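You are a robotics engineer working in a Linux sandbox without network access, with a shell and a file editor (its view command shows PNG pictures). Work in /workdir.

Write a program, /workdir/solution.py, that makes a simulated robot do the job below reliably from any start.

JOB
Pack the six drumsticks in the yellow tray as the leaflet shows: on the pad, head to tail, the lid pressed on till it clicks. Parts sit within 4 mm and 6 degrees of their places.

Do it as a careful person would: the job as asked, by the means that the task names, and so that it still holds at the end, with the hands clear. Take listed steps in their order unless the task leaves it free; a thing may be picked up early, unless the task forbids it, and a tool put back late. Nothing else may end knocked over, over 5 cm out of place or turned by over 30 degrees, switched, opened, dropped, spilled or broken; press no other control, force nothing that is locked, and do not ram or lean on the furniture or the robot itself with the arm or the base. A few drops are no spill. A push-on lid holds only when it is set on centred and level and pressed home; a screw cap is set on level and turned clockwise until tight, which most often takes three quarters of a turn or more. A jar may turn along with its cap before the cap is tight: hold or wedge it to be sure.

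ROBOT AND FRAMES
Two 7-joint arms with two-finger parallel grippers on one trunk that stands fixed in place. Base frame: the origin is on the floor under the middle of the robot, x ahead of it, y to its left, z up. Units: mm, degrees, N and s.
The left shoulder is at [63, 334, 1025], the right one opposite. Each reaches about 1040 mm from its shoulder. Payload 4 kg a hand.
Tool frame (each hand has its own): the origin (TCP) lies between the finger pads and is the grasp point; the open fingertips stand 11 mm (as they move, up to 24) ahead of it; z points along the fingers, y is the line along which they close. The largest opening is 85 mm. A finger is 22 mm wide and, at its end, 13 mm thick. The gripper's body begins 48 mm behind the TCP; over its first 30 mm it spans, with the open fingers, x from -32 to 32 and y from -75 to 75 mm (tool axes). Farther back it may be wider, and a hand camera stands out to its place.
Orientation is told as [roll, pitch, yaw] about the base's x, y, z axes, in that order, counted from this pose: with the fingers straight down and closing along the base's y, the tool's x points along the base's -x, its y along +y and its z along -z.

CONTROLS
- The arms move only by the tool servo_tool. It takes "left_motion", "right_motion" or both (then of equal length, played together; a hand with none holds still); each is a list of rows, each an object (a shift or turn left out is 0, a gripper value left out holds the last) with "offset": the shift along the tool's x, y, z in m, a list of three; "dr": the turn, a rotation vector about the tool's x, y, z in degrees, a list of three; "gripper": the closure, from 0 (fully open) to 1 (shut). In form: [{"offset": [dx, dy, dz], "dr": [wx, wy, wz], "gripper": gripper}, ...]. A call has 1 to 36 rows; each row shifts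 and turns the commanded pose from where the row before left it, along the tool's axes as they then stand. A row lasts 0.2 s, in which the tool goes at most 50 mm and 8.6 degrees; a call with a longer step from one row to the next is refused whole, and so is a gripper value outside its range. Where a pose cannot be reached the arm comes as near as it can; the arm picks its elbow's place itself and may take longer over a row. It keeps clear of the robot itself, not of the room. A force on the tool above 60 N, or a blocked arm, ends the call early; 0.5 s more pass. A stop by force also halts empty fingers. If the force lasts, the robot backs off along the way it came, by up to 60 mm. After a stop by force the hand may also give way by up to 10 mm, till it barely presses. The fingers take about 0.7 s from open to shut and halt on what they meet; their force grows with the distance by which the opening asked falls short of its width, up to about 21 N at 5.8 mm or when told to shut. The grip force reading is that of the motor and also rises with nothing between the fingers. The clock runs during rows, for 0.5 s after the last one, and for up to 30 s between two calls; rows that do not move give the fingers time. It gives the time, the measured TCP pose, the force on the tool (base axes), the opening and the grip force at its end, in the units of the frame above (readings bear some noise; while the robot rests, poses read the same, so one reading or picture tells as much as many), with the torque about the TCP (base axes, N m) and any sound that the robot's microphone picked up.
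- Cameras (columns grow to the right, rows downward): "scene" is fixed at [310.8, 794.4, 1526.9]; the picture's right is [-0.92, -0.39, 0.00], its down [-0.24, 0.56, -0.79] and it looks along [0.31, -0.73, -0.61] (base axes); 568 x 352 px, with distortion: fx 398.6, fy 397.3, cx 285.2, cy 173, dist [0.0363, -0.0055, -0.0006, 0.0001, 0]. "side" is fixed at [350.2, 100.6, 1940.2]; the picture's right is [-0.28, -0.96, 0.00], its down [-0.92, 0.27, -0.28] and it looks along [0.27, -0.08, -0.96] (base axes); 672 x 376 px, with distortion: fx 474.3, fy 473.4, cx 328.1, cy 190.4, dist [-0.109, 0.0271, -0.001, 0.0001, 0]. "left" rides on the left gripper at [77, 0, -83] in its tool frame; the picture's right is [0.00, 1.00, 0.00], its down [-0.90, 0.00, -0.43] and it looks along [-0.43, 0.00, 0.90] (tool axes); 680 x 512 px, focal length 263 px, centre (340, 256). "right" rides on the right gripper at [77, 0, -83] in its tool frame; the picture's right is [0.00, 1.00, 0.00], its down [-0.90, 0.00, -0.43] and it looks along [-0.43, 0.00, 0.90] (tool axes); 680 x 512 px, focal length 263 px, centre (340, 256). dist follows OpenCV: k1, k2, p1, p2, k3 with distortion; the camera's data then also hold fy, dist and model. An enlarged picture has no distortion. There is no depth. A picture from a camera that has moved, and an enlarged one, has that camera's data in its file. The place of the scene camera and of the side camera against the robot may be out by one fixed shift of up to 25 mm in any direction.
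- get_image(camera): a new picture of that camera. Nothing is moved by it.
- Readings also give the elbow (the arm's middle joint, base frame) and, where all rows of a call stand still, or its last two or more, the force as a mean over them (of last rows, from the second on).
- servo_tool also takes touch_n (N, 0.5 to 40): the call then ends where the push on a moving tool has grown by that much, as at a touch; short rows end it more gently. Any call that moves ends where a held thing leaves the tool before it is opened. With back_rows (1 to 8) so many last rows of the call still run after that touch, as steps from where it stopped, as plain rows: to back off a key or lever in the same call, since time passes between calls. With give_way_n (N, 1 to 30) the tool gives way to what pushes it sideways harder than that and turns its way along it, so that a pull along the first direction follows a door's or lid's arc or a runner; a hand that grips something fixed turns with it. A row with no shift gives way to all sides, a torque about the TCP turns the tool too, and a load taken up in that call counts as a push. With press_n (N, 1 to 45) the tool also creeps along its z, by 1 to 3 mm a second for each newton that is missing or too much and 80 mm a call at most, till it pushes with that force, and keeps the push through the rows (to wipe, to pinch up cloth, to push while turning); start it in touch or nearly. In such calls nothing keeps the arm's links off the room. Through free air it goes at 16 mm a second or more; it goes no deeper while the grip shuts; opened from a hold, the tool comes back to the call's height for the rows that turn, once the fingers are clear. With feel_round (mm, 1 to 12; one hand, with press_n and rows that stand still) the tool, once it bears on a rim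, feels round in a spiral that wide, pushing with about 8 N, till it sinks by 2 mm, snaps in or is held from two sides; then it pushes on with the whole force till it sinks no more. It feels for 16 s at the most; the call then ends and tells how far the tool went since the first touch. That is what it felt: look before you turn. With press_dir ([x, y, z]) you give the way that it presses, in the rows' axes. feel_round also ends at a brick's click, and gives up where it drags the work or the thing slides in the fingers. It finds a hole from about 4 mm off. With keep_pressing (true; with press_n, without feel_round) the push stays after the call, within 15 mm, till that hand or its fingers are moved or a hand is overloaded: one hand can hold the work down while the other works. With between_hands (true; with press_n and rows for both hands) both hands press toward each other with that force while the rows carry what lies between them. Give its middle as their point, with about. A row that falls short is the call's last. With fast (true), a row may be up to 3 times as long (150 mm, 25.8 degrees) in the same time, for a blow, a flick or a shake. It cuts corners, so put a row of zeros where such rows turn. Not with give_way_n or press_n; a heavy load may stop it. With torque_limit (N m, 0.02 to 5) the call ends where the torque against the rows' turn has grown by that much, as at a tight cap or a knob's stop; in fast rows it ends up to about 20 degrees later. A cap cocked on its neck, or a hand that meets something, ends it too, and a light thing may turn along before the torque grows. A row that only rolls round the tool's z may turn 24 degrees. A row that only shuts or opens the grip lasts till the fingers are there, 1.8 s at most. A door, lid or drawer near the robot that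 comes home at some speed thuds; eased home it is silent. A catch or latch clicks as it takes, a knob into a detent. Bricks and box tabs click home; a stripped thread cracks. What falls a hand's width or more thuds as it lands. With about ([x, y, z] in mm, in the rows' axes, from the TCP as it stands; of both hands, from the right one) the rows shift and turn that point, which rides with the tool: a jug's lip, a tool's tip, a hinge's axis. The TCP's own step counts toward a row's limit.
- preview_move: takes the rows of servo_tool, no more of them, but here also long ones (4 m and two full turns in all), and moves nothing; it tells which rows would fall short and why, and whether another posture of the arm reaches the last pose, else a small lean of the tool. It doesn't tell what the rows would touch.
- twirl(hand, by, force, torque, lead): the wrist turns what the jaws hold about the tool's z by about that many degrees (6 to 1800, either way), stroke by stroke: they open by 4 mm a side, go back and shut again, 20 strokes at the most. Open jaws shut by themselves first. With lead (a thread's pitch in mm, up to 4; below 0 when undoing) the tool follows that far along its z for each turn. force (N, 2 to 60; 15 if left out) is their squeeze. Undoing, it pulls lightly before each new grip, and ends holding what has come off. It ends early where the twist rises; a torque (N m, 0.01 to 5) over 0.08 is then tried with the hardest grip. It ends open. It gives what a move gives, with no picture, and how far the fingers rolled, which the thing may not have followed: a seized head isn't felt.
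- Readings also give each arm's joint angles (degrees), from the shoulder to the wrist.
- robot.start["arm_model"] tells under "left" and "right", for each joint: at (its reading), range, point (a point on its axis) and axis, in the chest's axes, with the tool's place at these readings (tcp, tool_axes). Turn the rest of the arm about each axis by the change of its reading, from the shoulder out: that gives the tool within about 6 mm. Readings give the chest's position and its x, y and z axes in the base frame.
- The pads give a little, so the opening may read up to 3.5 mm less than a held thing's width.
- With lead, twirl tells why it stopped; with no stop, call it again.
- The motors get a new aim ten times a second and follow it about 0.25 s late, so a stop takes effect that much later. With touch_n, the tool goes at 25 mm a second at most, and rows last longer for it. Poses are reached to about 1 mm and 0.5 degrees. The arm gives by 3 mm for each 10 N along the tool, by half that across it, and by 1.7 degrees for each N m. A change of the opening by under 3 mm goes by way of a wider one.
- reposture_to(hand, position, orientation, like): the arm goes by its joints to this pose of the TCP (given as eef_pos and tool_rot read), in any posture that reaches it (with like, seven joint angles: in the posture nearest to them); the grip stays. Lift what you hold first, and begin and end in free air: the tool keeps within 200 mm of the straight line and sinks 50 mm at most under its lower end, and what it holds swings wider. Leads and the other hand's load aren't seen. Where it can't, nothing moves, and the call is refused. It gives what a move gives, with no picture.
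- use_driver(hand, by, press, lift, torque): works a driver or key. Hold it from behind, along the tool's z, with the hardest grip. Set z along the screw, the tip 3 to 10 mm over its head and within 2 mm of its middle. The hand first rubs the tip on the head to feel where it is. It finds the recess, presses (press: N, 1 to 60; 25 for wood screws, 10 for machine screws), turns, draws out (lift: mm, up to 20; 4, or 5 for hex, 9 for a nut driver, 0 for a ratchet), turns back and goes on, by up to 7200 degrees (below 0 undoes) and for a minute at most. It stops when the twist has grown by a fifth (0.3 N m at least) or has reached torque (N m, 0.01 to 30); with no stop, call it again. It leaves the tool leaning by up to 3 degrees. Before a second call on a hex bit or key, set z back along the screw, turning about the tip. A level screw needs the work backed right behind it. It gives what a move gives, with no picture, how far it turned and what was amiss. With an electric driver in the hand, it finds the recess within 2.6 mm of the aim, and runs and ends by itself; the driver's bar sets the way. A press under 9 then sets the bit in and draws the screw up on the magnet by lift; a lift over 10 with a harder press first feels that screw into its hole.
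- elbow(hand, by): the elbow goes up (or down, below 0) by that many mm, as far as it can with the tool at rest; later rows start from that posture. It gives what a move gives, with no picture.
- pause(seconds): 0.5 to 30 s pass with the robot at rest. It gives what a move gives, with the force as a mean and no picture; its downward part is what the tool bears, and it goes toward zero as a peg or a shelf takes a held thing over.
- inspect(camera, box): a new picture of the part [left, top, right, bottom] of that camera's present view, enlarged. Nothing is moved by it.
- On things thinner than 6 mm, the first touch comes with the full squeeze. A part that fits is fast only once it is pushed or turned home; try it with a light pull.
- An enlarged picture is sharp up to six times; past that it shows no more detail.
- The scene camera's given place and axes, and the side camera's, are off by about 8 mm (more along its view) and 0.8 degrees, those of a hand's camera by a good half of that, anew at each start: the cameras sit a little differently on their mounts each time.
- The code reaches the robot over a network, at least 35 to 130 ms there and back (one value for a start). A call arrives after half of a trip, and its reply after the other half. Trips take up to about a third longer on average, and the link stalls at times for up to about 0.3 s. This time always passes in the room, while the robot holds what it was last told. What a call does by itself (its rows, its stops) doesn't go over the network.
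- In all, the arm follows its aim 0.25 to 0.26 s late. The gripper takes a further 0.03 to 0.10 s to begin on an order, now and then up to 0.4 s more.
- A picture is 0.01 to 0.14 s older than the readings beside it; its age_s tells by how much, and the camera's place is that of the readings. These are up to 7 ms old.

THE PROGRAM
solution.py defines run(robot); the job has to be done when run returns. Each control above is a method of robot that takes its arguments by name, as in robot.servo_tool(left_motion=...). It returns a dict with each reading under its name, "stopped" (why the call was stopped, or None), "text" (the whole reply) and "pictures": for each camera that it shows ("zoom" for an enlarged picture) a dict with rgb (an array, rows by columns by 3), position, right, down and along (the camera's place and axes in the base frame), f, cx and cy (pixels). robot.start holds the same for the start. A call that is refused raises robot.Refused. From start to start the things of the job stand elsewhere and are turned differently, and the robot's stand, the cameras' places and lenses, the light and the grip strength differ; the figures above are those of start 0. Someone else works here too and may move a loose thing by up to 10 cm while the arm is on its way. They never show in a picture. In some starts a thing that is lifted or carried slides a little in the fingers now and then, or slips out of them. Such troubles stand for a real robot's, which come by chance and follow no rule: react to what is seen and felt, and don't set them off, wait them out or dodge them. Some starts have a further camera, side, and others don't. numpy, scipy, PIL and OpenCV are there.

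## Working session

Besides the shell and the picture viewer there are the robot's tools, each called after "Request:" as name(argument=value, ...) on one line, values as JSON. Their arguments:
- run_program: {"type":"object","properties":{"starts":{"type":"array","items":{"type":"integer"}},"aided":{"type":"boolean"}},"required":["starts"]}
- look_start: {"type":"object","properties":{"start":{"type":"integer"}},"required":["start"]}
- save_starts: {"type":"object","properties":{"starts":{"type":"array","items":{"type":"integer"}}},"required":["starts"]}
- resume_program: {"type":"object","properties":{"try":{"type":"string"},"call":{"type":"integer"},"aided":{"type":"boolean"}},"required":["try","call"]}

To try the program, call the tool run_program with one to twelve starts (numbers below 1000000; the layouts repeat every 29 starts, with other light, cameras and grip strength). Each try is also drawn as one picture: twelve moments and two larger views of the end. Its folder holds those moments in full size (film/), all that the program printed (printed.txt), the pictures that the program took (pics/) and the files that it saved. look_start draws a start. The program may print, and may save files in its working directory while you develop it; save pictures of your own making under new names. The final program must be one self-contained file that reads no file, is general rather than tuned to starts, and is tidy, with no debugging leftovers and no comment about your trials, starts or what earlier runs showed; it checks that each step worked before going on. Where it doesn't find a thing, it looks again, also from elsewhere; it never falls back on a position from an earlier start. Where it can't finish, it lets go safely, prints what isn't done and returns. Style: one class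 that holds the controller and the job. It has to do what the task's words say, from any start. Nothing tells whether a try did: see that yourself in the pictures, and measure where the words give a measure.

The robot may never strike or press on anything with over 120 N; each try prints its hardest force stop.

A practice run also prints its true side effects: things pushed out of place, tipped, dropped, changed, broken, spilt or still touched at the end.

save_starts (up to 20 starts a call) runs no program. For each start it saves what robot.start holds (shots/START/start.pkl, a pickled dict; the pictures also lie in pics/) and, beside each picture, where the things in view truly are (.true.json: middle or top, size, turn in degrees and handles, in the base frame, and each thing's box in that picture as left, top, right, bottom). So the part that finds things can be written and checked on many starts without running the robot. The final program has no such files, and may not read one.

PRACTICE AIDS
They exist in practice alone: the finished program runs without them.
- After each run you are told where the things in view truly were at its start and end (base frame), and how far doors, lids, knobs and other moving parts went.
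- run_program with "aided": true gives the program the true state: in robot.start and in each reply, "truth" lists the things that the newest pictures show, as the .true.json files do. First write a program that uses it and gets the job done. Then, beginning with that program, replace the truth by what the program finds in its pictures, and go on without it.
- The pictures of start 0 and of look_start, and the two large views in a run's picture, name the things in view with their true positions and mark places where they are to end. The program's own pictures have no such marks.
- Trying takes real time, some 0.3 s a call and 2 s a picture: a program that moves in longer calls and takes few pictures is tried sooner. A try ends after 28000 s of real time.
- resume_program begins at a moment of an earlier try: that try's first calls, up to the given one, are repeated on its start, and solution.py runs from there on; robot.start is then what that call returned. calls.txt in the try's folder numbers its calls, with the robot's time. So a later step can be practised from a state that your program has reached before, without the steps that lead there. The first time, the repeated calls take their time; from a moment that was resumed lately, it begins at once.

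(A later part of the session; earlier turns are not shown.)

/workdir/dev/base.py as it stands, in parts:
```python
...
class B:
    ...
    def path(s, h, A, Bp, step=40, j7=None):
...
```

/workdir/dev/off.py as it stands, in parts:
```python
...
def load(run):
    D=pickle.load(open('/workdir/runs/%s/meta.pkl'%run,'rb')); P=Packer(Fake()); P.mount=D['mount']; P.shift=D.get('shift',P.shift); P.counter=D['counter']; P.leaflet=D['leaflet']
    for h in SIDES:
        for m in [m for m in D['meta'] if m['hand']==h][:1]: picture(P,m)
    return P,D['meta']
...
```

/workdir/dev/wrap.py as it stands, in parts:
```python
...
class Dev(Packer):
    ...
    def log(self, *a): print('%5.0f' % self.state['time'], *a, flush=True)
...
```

```bash
cd /workdir && cat dev/wrap.py; cat dev/lg.sh; ls runs | tail -30; df -h . | tail -1
```

```text
# ===== development wrapper =====
import pickle, time
np.set_printoptions(suppress=True, precision=1, linewidth=200)
INJECT = 0
FOOL = 0
MAXINJ = 5
def tpose(t):
    if t['tilt'] == 31 and 'drum' in t['name']: return frame(t['centre'], turn((0, 0, t['yaw'])) @ turn((31, 0, 0))) @ frame((0, 0, -18))
    return flat(t['centre'][0], t['centre'][1], t['centre'][2] - t['size'][2] / 2, t['yaw'])
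NAMES = {'tray': 'yellow meat tray', 'pad': 'white soaker pad', 'lid': 'clear pack lid', 'drumstick': 'chicken drumstick'}
class Spy:
    def __init__(s, r): s._r = r; s.last = None
    def __getattr__(s, n): return getattr(s._r, n)
    def get_image(s, **k): s.last = s._r.get_image(**k); return s.last
class Dev(Packer):
    def __init__(self, robot):
        super().__init__(Spy(robot)); self.meta = []; self.t0 = time.time(); self.injected = 0; self.final = []; self.dice = np.random.default_rng(int(robot.start['pictures']['left']['rgb'].sum()))
    def log(self, *a): print('%5.0f' % self.state['time'], *a, flush=True)
    def look(self, hand):
        p = super().look(hand); o = self.robot.last; s = o['pictures'][hand]
        p.n = len(self.meta); p.truth = o.get('truth')
        m = {k: v for k, v in s.items() if k != 'rgb'}
        m.update(png=cv2.imencode('.png', s['rgb'])[1], hand=hand, truth=p.truth, mount=self.mount[hand], tray=self.tray, counter=self.counter,
                 state={k: v for k, v in self.state.items() if k.startswith(hand) or k == 'time'}, caller=__import__('sys')._getframe(1).f_code.co_name,
                 load=None if self.load is None else dict(vars(self.load)))
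        self.meta.append(m); return p
    def dump(self): pickle.dump(dict(meta=self.meta, shift=self.shift, mount=self.mount, leaflet=self.leaflet, counter=self.counter), open('meta.pkl', 'wb'))
    def travel(self, hand, goal):
        ok = super().travel(hand, goal)
        if not ok: self.log('TRAVEL failed', hand, goal[:3, 3], gap(self.tool(hand), goal), self.state[hand + '_joint angles'], (self.state['stopped'] or '')[:90])
        return ok
    def call(self, control, **k):
        o = super().call(control, **k)
        if control == 'reposture_to': self.log('reposture', k['hand'], o[k['hand'] + '_joint angles'])
        if o.get('heard'): self.log('HEARD', o['heard'])
        return o
    def calibrate(self, hand):
        ok = super().calibrate(hand); self.log('calib', hand, ok, gap(np.eye(4), self.mount[hand]).round(2).tolist(), self.tray[:3, 3], round(heading(self.tray[:, 0]), 1)); return ok
    def find_leaflet(self, pictures):
        ok = super().find_leaflet(pictures); L = self.leaflet
        if not ok: self.log('no leaflet')
        else:
            n, p = L[:3, 2], L[:3, 3]
            self.log('leaflet foot x %.1f slope %.3f dy %.3f' % (p[0] - (n[2] * (840 - p[2])) / n[0], -n[2] / n[0], -n[1] / n[0]))
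        return ok
    def take_stock(self, kind, pictures, **k):
        super().take_stock(kind, pictures, **k)
        self.log('  stock #%d' % pictures[0].n, kind, len(self.loose[kind]), 'of', len(self.open_steps(kind)), *[p[:3, 3].round() for p in self.loose[kind]])
    def true(self, kind, pose):
        c = [(tpose(t), t['tilt']) for t in (self.robot.last.get('truth') or []) if t['name'] == NAMES[kind]]
        if kind != 'drumstick': c += [(T @ flat(0, 0, 0, 180), t) for T, t in c]
        if not c: return None
        T, self.tilt = min(c, key=lambda T: norm(gap(T[0], pose))); return T
    def terr(self, kind, pose):
        T = self.true(kind, pose); return '' if T is None else 'true-err %s tilt %d' % (gap(T, pose), self.tilt)
    def choose(self, index):
        j = super().choose(index)
        if j is None: self.log('== step', index, 'NO JOB')
        else:
            y, l = yaw_and_lean(j.grasp); self.log('== step', index, j.kind, j.hand, 'at', j.pose[:3, 3].round(), 'slopes', slopes(j.pose).round(), 'flip %d lean %s cost %.0f' % (round(y), l.round(), j.cost), 'SLIDE %s %s' % (j.sliding, j.target[:3, 3].round()) if j.sliding else 'ASIDE %s' % j.target[:3, 3].round() if j.place is None else '')
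        return j
    def rehearse(self, job):
        ok = super().rehearse(job)
        if not ok: self.log('  rehearsal failed', job.hand, '%.0f' % job.cost)
        return ok
    def refit(self, kind, guess, pictures, spread, others=()):
        f = super().refit(kind, guess, pictures, spread, others); fr = __import__('sys')._getframe(1); c = fr.f_code.co_name
        if c == 'locate': c = fr.f_back.f_code.co_name
        if c == 'review': self.seen.append('(%.2f %s)' % (f.support, ' '.join('%.1f' % v for v in gap(guess, f.pose)[[0, 1, 2, 3, 5]])))
        elif c != 'take_stock' and (c != 'find' or f.support > 0.6): self.log('    #%d %s %s sup %.2f view %.2f moved %s %s' % (pictures[-1].n, c, kind, f.support, f.in_view, gap(guess, f.pose), self.terr(kind, f.pose)))
        return f
    def review(self, hand):
        self.seen = []; ok = super().review(hand); self.log('  review #%d' % (len(self.meta) - 1), sorted(self.packed), *self.seen[-max(self.begun - 1, 1):])
        T = self.true('tray', self.tray)
        if T is not None:
            self.final = ['(%s%s)' % (' '.join('%.1f' % v for v in gap(T @ s.place, self.true(s.kind, T @ s.place))[[0, 1, 2, 5]]), ' TILT %d' % self.tilt if self.tilt > 2 else '') for s in STEPS[:min(self.begun, 7)] if self.true(s.kind, T @ s.place) is not None]
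            self.log('  truly', *self.final)
        return ok
    def seek(self, hand, kind, point): self.log('SEEK', kind, point.round()); super().seek(hand, kind, point)
    def pick(self, job):
        ok = super().pick(job); self.log('  pick', ok, 'w', self.opening(job.hand), self.state[job.hand + '_grip_force']); return ok
    def let_go(self, hand):
        self.log('  let go', gap(self.tray, self.tool(hand) @ self.load.held)[:3], 'J', self.state[hand + '_joint angles']); return super().let_go(hand)
    def deliver(self, job):
        ok = super().deliver(job)
        if not ok: self.log('  PLACE failed')
        return ok
    def lower(self, job):
        ok = super().lower(job)
        if not ok: self.log('  LOWER failed')
        return ok
    def carry_out(self, job, index):
        if self.dice.random() < FOOL and job.place is not None and not job.sliding:
            a = self.dice.uniform(0, 6.28); r = self.dice.uniform(20, 70); d = np.array([np.cos(a), np.sin(a), 0]) * r
            real = self.tray; self.tray = frame(d) @ real @ flat(0, 0, 0, self.dice.uniform(-15, 15)); self.log('  FOOLED tray', gap(real, self.tray))
        super().carry_out(job, index)
    def survey(self, kind): self.log('SURVEY'); super().survey(kind)
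    def follow(self, hand, poses, **k):
        if self.load and not k and self.injected < MAXINJ and __import__('sys')._getframe(1).f_code.co_name == 'travel' and self.dice.random() < INJECT:
            self.injected += 1; n = min(max(2, int(len(poses) * self.dice.random() ** 0.5) + 2), len(poses), 36)
            rows = self.rows(self.tool(hand), poses)[:n]; rows[max(n - 2, 0)]['gripper'] = 0.15
            self.call('servo_tool', **{hand + '_motion': rows}); self.log('  INJECTED slip', self.load.kind, n, 'of', len(poses), self.tool(hand)[:3, 3].round())
            self.grip(hand, PARTS[self.load.kind].width - SQUEEZE); self.state['stopped'] = 'injected'; return False
        ok = super().follow(hand, poses, **k)
        if not ok: self.log('  STOP', self.state['stopped'][:75], self.tool(hand)[:3, 3] - poses[-1][:3, 3], self.state[hand + '_ft_force'])
        return ok
def run(robot):
    import io, contextlib, traceback
    d = Dev(robot); buf = io.StringIO()
    try:
        with contextlib.redirect_stdout(buf): d.run()
    except Exception: buf.write(traceback.format_exc())
    d.dump(); open('log.txt', 'w').write(buf.getvalue())
    L = buf.getvalue().split('\n')
    n = lambda k: sum(k in l for l in L)
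    print(' '.join('%s %d' % (k, n(k)) for k in ('== step', 'left the tool', 'INJECTED', 'FOOLED', 'SLIDE', 'ASIDE', 'SEEK', 'SURVEY', 'pick False', 'failed') if n(k)), '|', L[-2][:80], "real %.0f" % (time.time() - d.t0))
# lg.sh run from to
awk -v a=${2:-0} -v b=${3:-9999} '$1>=a && $1<=b' /workdir/runs/$1/log.txt | grep -v -e track_tray -e check_load -e refind -e ' find ' -e 'let go' -e calib -e leaflet -e rehearsal -e 'stock #0 ' | sed -e 's/STOP stopped in row [0-9]* ([a-z]* hand): /STOP /' -e 's/the force on the tool changed by as much as *w*/touch/' -e 's/\.0\b//g' -e 's/  */ /g' -e 's/\. / /g' -e 's/\.\]/]/g' -e 's/TRAVEL failed\(.\{24\}\).*/TRAVEL failed\1/' | cut -c1-${4:-130}
017_start17
017_start18
017_start19
017_start20
017_start21
017_start22
018_start11
018_start12
018_start14
018_start15
018_start17
018_start18
018_start19
018_start20
018_start21
018_start22
019_start11
019_start19
019_start24
019_start25
019_start26
019_start27
020_start12
020_start14
020_start15
020_start17
020_start18
020_start20
020_start21
020_start22
/dev/vda        252G  6.4G   75G   8% /
```

```bash
cd /workdir && cat > dev/cv.sh <<'E'
# cv.sh run from to
bash /workdir/dev/lg.sh $1 ${2:-0} ${3:-9999} 130 | grep -v -e review -e truly -e STOP -e stock | sed -e 's/drumstick/d/g' -e 's/== step/=/' | awk '{printf "%s; ", $0}' | sed 's/; *\([0-9]* =\)/\n\1/g' | cut -c1-${4:-230}
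E
bash dev/cv.sh 020_start21 | head -50; ls runs/020_start21 runs/020_start21/film
```

```text
 92 = 0 pad left at [557 305 860] slopes [-0 -1] flip 0 lean [-0 0] cost 2 ;  92 FOOLED tray [-2.9 62.2 0 0 0 -6 ];  135 pick False w 64.4 0.1
135 = 0 pad left at [558 307 859] slopes [-0 0] flip 0 lean [0 0] cost 30 ;  147 pick True w 56.1 22.6;  152 INJECTED slip pad 1 of 1 [545 4 930];  153 TRAVEL failed left [543.9 4 928.7] [ ;  154 PLACE failed;  154 SEEK pad [602 1
166 = 0 pad left at [607 -5 849] slopes [1 1] flip 90 lean [ 0 -0] cost 0 SLIDE under [625 -38 846]
195 = 0 pad left at [624 -38 848] slopes [-0 5] flip 0 lean [ 0 -0] cost 2 SLIDE between [634 -56 846]
224 = 0 pad left at [631 -52 846] slopes [0 0] flip 0 lean [ 0 -0] cost 2 SLIDE between [634 -57 846]
254 = 1 d right at [ 708 -348 848] slopes [0 0] flip 180 lean [ 0 -0] cost 81 ;  268 pick True w 45 22.8
289 = 2 d right at [ 576 -257 849] slopes [0 0] flip 180 lean [ 0 -0] cost 53 ;  305 pick True w 44.7 22.7
323 = 3 d right at [ 599 -546 843] slopes [-1 0] flip 0 lean [-5 -0] cost 49 ;  338 pick True w 44.5 22.4;  344 INJECTED slip d 22 of 30 [ 665 -188 946];  345 TRAVEL failed right [695.4 -73.1 947.;  346 PLACE failed;  346 SEEK d [
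362 = 3 d right at [ 574 -345 847] slopes [0 0] flip 180 lean [-5 0] cost 48 ;  378 pick True w 44.7 22.4
400 = 4 d right at [ 578 -432 847] slopes [-0 -0] flip 0 lean [0 0] cost 35 ;  416 pick True w 45.6 22.8;  419 INJECTED slip d 12 of 17 [ 584 -158 949];  420 TRAVEL failed right [573.1 -47.3 953 ;  421 PLACE failed;  421 SEEK d [ 
438 = 4 d right at [ 710 -261 847] slopes [ 0 -0] flip 0 lean [-0 10] cost 37 ;  456 pick True w 45.5 22.9;  460 INJECTED slip d 17 of 17 [575 -49 955];  461 TRAVEL failed right [572.7 -49.2 953.;  462 PLACE failed;  462 SEEK d [5
480 = 1 d right at [596 -95 861] slopes [11 30] flip -6 lean [-28 32] cost 124 ASIDE [ 707 -355 855];  486 pick False w 61.7 0.1
492 = 2 d right at [596 -94 861] slopes [10 30] flip -3 lean [-25 20] cost 121 ASIDE [ 575 -439 855];  504 pick False w 61.7 0;  504 SEEK d [596 -94 861]
523 = 2 d right at [582 -97 858] slopes [ 11 -27] flip 0 lean [15 10] cost 182 ASIDE [ 578 -431 846];  535 pick False w 61.7 0
540 = 2 d right at [589 -97 858] slopes [12 -2] flip 0 lean [5 0] cost 128 ASIDE [ 578 -431 846];  555 pick True w 41.7 22.5
573 = 2 d right at [623 -68 849] slopes [0 0] flip 0 lean [ 0 -0] cost 28 ;  589 pick True w 45.4 22.9;  590 INJECTED slip d 1 of 1 [629 -97 947];  591 TRAVEL failed right [629.4 -96.8 947.;  592 PLACE failed;  592 SEEK d [619 -68
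607 = 2 d right at [634 -67 849] slopes [-0 1] flip 0 lean [-10 0] cost 65 ;  623 pick True w 44.1 23
641 = 3 d right at [689 -43 853] slopes [ -1 -31] flip 0 lean [15 0] cost 134 ASIDE [ 600 -546 843];  657 pick True w 43.9 23.4
677 = 2 d right at [613 -68 849] slopes [ 0 -0] flip 0 lean [0 0] cost 38 ;  693 pick True w 45.9 22.7
711 = 3 d right at [ 578 -432 846] slopes [-0 -0] flip 0 lean [-5 0] cost 37 ;  730 pick True w 44.4 22.6
753 = 4 d right at [ 600 -546 842] slopes [-0 -0] flip 0 lean [ 0 -0] cost 28 ;  753 FOOLED tray [28.4 57 0 0 0 5.9];  769 pick True w 46.1 22.8
790 = 5 d right at [ 628 -223 849] slopes [ -1 -31] flip 0 lean [15 0] cost 124 ASIDE [ 578 -431 846];  808 pick True w 43.7 22.5
827 = 5 d right at [ 579 -430 846] slopes [-0 -0] flip 0 lean [0 0] cost 28 ;  846 pick True w 45.7 23.1
868 = 6 d right at [ 566 -199 849] slopes [ 5 31] flip 0 lean [-15 5] cost 291 ASIDE [ 578 -431 846];  885 pick False w 62.1 0.1
892 = 1 d right at [547 -87 849] slopes [-0 0] flip 0 lean [-0 0] cost 144 ;  908 pick True w 40.6 23.1
927 = 6 d right at [ 566 -198 849] slopes [ 6 31] flip 0 lean [-15 -5] cost 293 ASIDE [ 578 -431 846];  940 pick False w 62 0
947 = 1 d right at [546 -83 849] slopes [-0 0] flip 0 lean [ 0 -0] cost 144 ;  961 pick True w 40.9 22.9
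981 = 6 d right at [ 566 -198 849] slopes [ 6 31] flip 0 lean [-15 15] cost 296 ASIDE [ 578 -431 846];  996 pick False w 62 0.1
1003 = 1 d right at [544 -83 849] slopes [-0 0] flip 0 lean [ 0 -0] cost 144 ;  1003 FOOLED tray [-52.8 -13 0 0 0 -14.5];  1009 pick False w 62 0.1;  1009 SEEK d [544 -83 849]
1039 = 1 d right at [545 -84 849] slopes [-0 0] flip 0 lean [0 0] cost 144 ;  1052 pick True w 41.5 22.9
1067 = 6 d right at [ 566 -199 849] slopes [ 6 31] flip 1 lean [-31 7] cost 304 ASIDE [ 576 -439 853];  1087 pick True w 45.5 22.7;  1095 SEEK d [ 577 -437 866];  1109 SURVEY
1147 = 1 d right at [ 687 -348 864] slopes [ -4 -30] flip 0 lean [15 -5] cost 66 ASIDE [ 627 -231 847];  1166 pick False w 61.6 0.1
1172 = 1 d right at [ 758 -346 861] slopes [ 0 -0] flip 180 lean [ -5 -20] cost 57 ASIDE [ 600 -546 843];  1194 pick True w 41.7 23.2
1215 = 1 d right at [ 721 -346 859] slopes [-0 0] flip 0 lean [0 0] cost 6 ASIDE [623 -68 850];  1235 pick True w 44.4 23
1255 = 1 d right at [ 680 -348 856] slopes [ 0 -0] flip 0 lean [0 0] cost 8 ASIDE [ 627 -231 847];  1272 pick True w 42.9 22.5
1291 = 1 d right at [ 644 -344 857] slopes [-0 -0] flip 0 lean [-0 0] cost 7 ASIDE [547 -88 850];  1312 pick True w 42.3 22.9
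1334 = 1 d right at [ 605 -336 854] slopes [-1 0] flip 0 lean [ 5 -0] cost 10 ASIDE [682 -46 851];  1353 pick True w 43.9 22.9
1376 = 1 d right at [546 -88 842] slopes [-0 -0] flip 0 lean [0 0] cost 109 ;  1398 pick True w 45.9 22.1
1423 = 1 d right at [ 621 -342 854] slopes [1 0] flip 0 lean [ 0 -0] cost 1 ASIDE [547 -88 850];  1439 pick True w 44.5 22.6
1458 = 1 d right at [548 -87 842] slopes [-0 0] flip 0 lean [-0 0] cost 122 ;  1467 pick False w 61.7 0
1467 = 1 d right at [622 -69 842] slopes [-0 -0] flip 0 lean [-0 -0] cost 122 ;  1480 pick True w 45.6 22.4
1508 = 1 d right at [ 632 -343 855] slopes [-1 0] flip 0 lean [ 0 -0] cost 1 ASIDE [623 -68 850];  1524 pick True w 45.5 22.6
1544 = 1 d right at [624 -69 842] slopes [-0 0] flip 0 lean [-0 -0] cost 122 ;  1562 pick True w 45.7 23.1;  1574 LOWER failed;  1593 LOWER failed;  1604 LOWER failed;  1606 PLACE failed
1616 = 1 d right at [626 -69 842] slopes [-0 0] flip 0 lean [-0 -0] cost 163 ;  1629 pick True w 45.7 22.7
1663 = 1 d right at [ 626 -342 855] slopes [-0 0] flip 0 lean [-0 -0] cost 4 ASIDE [623 -68 850];  1681 pick True w 42.7 22.9; 
runs/020_start21:
calls.txt
film
film.png
log.txt
meta.pkl
pics
printed.txt
solution.py

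runs/020_start21/film:
00_0s.png
01_53s.png
02_124s.png
03_175s.png
04_283s.png
05_398s.png
06_620s.png
07_850s.png
08_1052s.png
09_1230s.png
10_1515s.png
11_1708s.png
```

View /workdir/runs/020_start21/film/08_1052s.png

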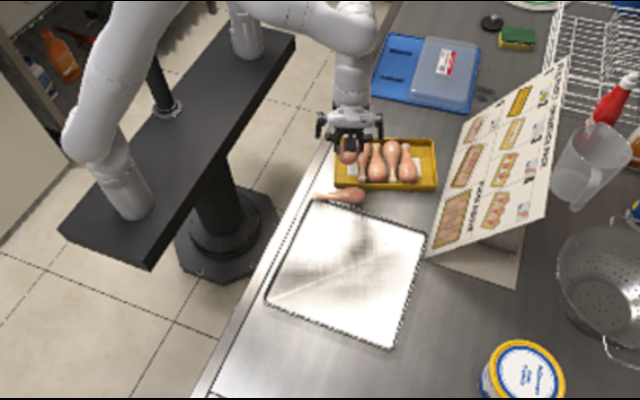

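```bash
cd /workdir && awk '$1>=1067 && $1<=1110' runs/020_start21/log.txt | cut -c1-200; cat dev/t9.py; cat dev/off.py
```

```text
 1067     #183 track_tray tray sup 0.97 view 1.00 moved [-0.3  1.6 -0.1 -0.   0.  -0. ] true-err [ 0.4 -0.1  1.7 -0.   0.  -0.3] tilt 0
 1067   review #183 [0, 1, 2, 3, 4, 5] (0.83 0.4 -0.5 0.2 0.0 -0.0) (0.82 1.2 0.0 0.0 0.0 0.4) (0.82 2.0 0.4 0.1 -0.0 0.1) (0.81 -2.1 0.2 -0.1 -0.0 0.3) (0.85 0.9 0.5 0.1 -0.0 -0.1)
 1067   truly (-0.3 -0.9 -0.5 1.0) (0.7 -0.1 0.0 0.0) (0.9 0.1 0.0 0.0) (1.5 1.1 0.0 0.0) (-2.0 0.2 0.0 -0.0) (1.2 1.0 0.0 -1.0)
 1067 == step 6 drumstick right at [ 566. -199.  849.] slopes [ 6. 31.] flip 1 lean [-31.   7.] cost 304 ASIDE [ 576. -439.  853.]
 1074     #184 refind drumstick sup 0.92 view 1.00 moved [ 0.7  0.4  0.3 -0.   0.   0. ] true-err [ 1.3  2.   0.6  0.2 -5.3  3.4] tilt 31
 1079     #185 refind drumstick sup 0.90 view 0.83 moved [-0.  -0.8  0.3  0.  -0.  -0.1] true-err [ 1.3  1.2  0.9  0.2 -5.3  3.3] tilt 31
 1087   pick True w 45.5 22.7
 1089     #186 check_load drumstick sup 0.80 view 0.66 moved [ 2.5  5.   2.2 -0.7 -5.1  3.1] true-err [  2.5   9.4   4.4  30.4 -11.8   3.2] tilt 36
 1094   STOP stopped in row 4 (right hand): the force on the tool changed by as much as  [ 1.1 -0.4 20.8] [0.5, -2.7, 0.9]
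 1095 SEEK drumstick [ 577. -437.  866.]
 1099     #188 find drumstick sup 0.88 view 1.00 moved [ 0.2  7.4  3.3 31.2  0.8 -2.5] true-err [-0.8  1.2  1.3  0.2  1.3 -0.5] tilt 31
 1099   stock #187 drumstick 1 of 1 [ 580. -447.  848.]
 1107     #189 track_tray tray sup 0.01 view 0.98 moved [ 0. -0. -0.  0. -0.  0.] true-err [-83.3 279.9  -7.2   0.   -0.   22.7] tilt 2
 1109     #190 track_tray tray sup 0.00 view 0.99 moved [ 0. -0.  0. -0. -0.  0.] true-err [-83.4 279.9  -7.2  -0.   -0.   22.7] tilt 2
 1109   review #190 [0, 1, 2, 3, 4, 5]
 1109   truly (1.1 -0.9 -0.5 1.0) (7.6 1.1 -3.0 2.0) (-2.2 -0.6 0.0 2.0) (4.2 -5.1 3.0 2.0) (0.7 1.7 -2.0 1.0) (2.4 4.8 1.0 2.0)
 1109 SURVEY
import sys
exec(open('off.py').read())
ims=[]
for a in sys.argv[1:]:
    run,ns=a.split(':')
    P,meta=load(run)
    for n in map(int,ns.split(',')):
        im=cv2.imdecode(meta[n]['png'],1)[...,::-1].copy(); cv2.putText(im,'%s #%d'%(run,n),(5,20),0,0.6,(0,0,255),2); ims.append(im)
sheet(ims,cols=2 if len(ims)<=4 else 3,sc=1 if len(ims)<=4 else 0.8)
exec(open('/workdir/dev/sol.py').read()); exec(open('/workdir/dev/wrap.py').read())
class Fake:
    start={}
    def get_image(s,camera): return {'pictures':{camera:s.shot}}
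def old_picture(P,s):
    h=s['hand']; P.robot.shot=s; e=Rotation.from_matrix(s['tool'][:3,:3]@DOWN).as_euler('xyz',degrees=True)
    P.state={h+'_eef_pos':s['tool'][:3,3],h+'_tool_rot':e,h+'_gripper_width':s.get('width',85)}
    p=P.look(h); p.truth=s.get('truth'); return p
def picture(P,m):
    s=dict(m); s['rgb']=cv2.imdecode(m['png'],1); P.robot.shot=s; P.state=m['state']
    p=P.look(m['hand']); p.truth=m['truth']; return p
def load(run):
    D=pickle.load(open('/workdir/runs/%s/meta.pkl'%run,'rb')); P=Packer(Fake()); P.mount=D['mount']; P.shift=D.get('shift',P.shift); P.counter=D['counter']; P.leaflet=D['leaflet']
    for h in SIDES:
        for m in [m for m in D['meta'] if m['hand']==h][:1]: picture(P,m)
    return P,D['meta']
def draw(P,p,items,text=''):
    im=p.rgb[...,::-1].astype(np.uint8).copy(); im[(p.clear==0)&(np.indices(p.clear.shape).sum(0)%8==0)]=(120,0,120)
    for kind,pose,*c in items:
        pts=P.outline(kind,(inv(pose)@P.camera(p))[:3,3])[0]
        for u in P.project(p,moved(pose,pts)): cv2.circle(im,(int(round(u[0]*16)),int(round(u[1]*16))),16,c[0] if c else (0,255,0),-1,cv2.LINE_AA,4)
    cv2.putText(im,text,(5,20),0,0.6,(0,0,255),2); return im
def sheet(ims,name='a',cols=3,sc=1):
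    ims=list(ims)
    while len(ims)%cols: ims.append(ims[0]*0)
    im=np.vstack([np.hstack(ims[i:i+cols]) for i in range(0,len(ims),cols)])
    cv2.imwrite('/workdir/view/%s.png'%name,cv2.resize(im,None,fx=sc,fy=sc,interpolation=cv2.INTER_AREA))
```

```bash
cd /workdir/dev && python t9.py 020_start21:184,185,186,187
```

```text
(no output)
```

View /workdir/view/a.png

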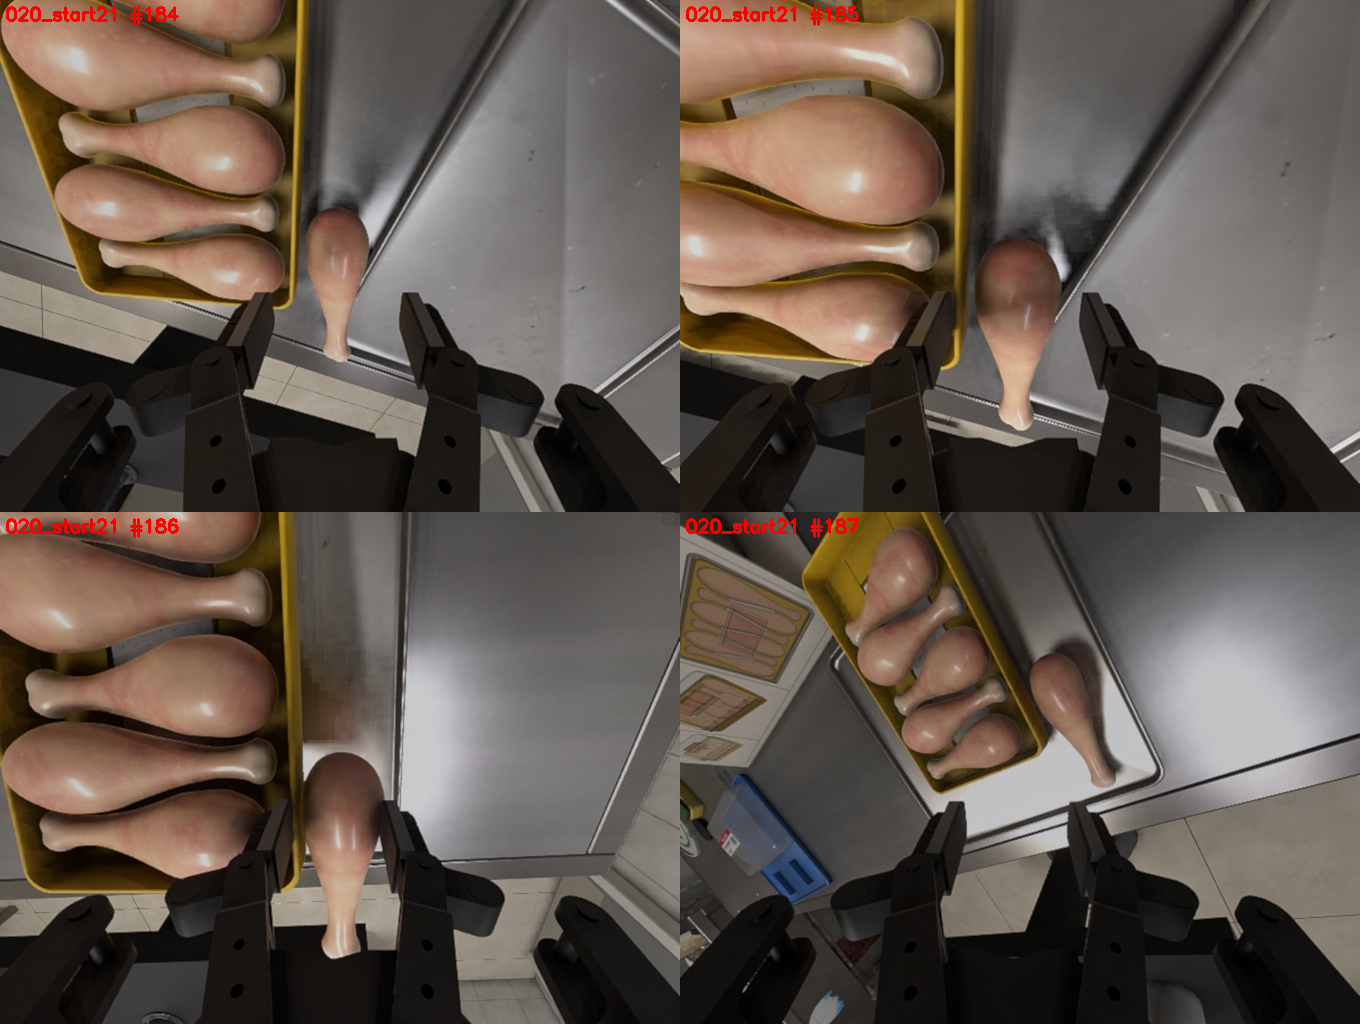

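```bash
cd /workdir/dev && cat > t27.py <<'E'
# where do dropped drumsticks land
import glob,re,pickle,numpy as np,collections,os
C=collections.Counter(); rows=[]
for d in sorted(glob.glob('/workdir/runs/0*_start*')):
    if not os.path.exists(d+'/meta.pkl') or not os.path.exists(d+'/log.txt'): continue
    L=open(d+'/log.txt').read().split('\n'); ev=[]
    kind=None
    for i,l in enumerate(L):
        m=re.search(r'== step \d+ (\w+)',l)
        if m: kind=m.group(1)
        if kind=='drumstick' and ('INJECTED' in l or 'left the tool' in l): ev.append((float(l.split()[0]),'inj' if 'INJECTED' in l else 'real'))
    if not ev: continue
    try: meta=pickle.load(open(d+'/meta.pkl','rb'))['meta']
    except Exception: continue
    for t,how in ev:
        before=[m for m in meta if m['state']['time']<t and m.get('truth')]; after=[m for m in meta if m['state']['time']>t+2 and m.get('truth')][:2]
        if not after: continue
        old=[np.array(x['centre']) for m in before[-12:] for x in m['truth'] if 'drum' in x['name']]
        T=[x for x in after[-1]['truth'] if x['name']=='yellow meat tray'] or [x for m in before[::-1] for x in m['truth'] if x['name']=='yellow meat tray']
        T=T[0]; a=np.radians(T['yaw']); R=np.array([[np.cos(a),np.sin(a)],[-np.sin(a),np.cos(a)]])
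        allold=[np.array(x['centre']) for m in before for x in m['truth'] if 'drum' in x['name']]
        new=[x for x in after[-1]['truth'] if 'drum' in x['name'] and min(np.linalg.norm(np.array(x['centre'])-o) for o in allold)>6]
        for x in new:
            c=np.array(x['centre']); y=np.radians(x['yaw']); head=c[:2]-33*np.array([np.cos(y),np.sin(y)])
            h=R@(head-np.array(T['centre'][:2])); out=np.abs(h)-(121,72); dist=np.linalg.norm(out.clip(0)) if out.max()>0 else out.max()
            where='in' if dist<0 else 'beside' if dist<42 else 'free'
            tl=x['tilt']; cls='0' if tl<8 else '8-25' if tl<25 else '31' if tl<45 else '69' if tl<100 else '147' if tl<160 else '180'
            C[where,cls]+=1; C[how]+=1
            if how=='real' or where=='beside': print(d[-11:],t,how,where,round(dist),tl,c.round())
print(sorted(C.items(),key=str))
E
python t27.py
```

```text
/012_start2 324.0 real free 117 31 [ 765. -150.  862.]
016_start10 288.0 real free 218 0 [ 700. -247.  862.]
016_start10 288.0 real free 218 0 [ 700. -247.  862.]
016_start13 182.0 real in -28 0 [589. -49. 865.]
020_start12 250.0 inj beside 5 18 [604.  16. 881.]
020_start17 294.0 inj beside 38 0 [678. -65. 858.]
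020_start21 419.0 inj beside 22 45 [ 567. -195.  866.]
020_start21 460.0 inj beside 25 31 [ 563. -189.  863.]
[('inj', 38), ('real', 4), (('beside', '0'), 1), (('beside', '31'), 1), (('beside', '69'), 1), (('beside', '8-25'), 1), (('free', '0'), 8), (('free', '147'), 1), (('free', '31'), 7), (('free', '69'), 3), (('in', '0'), 8), (('in', '31'), 8), (('in', '69'), 1), (('in', '8-25'), 2)]
```

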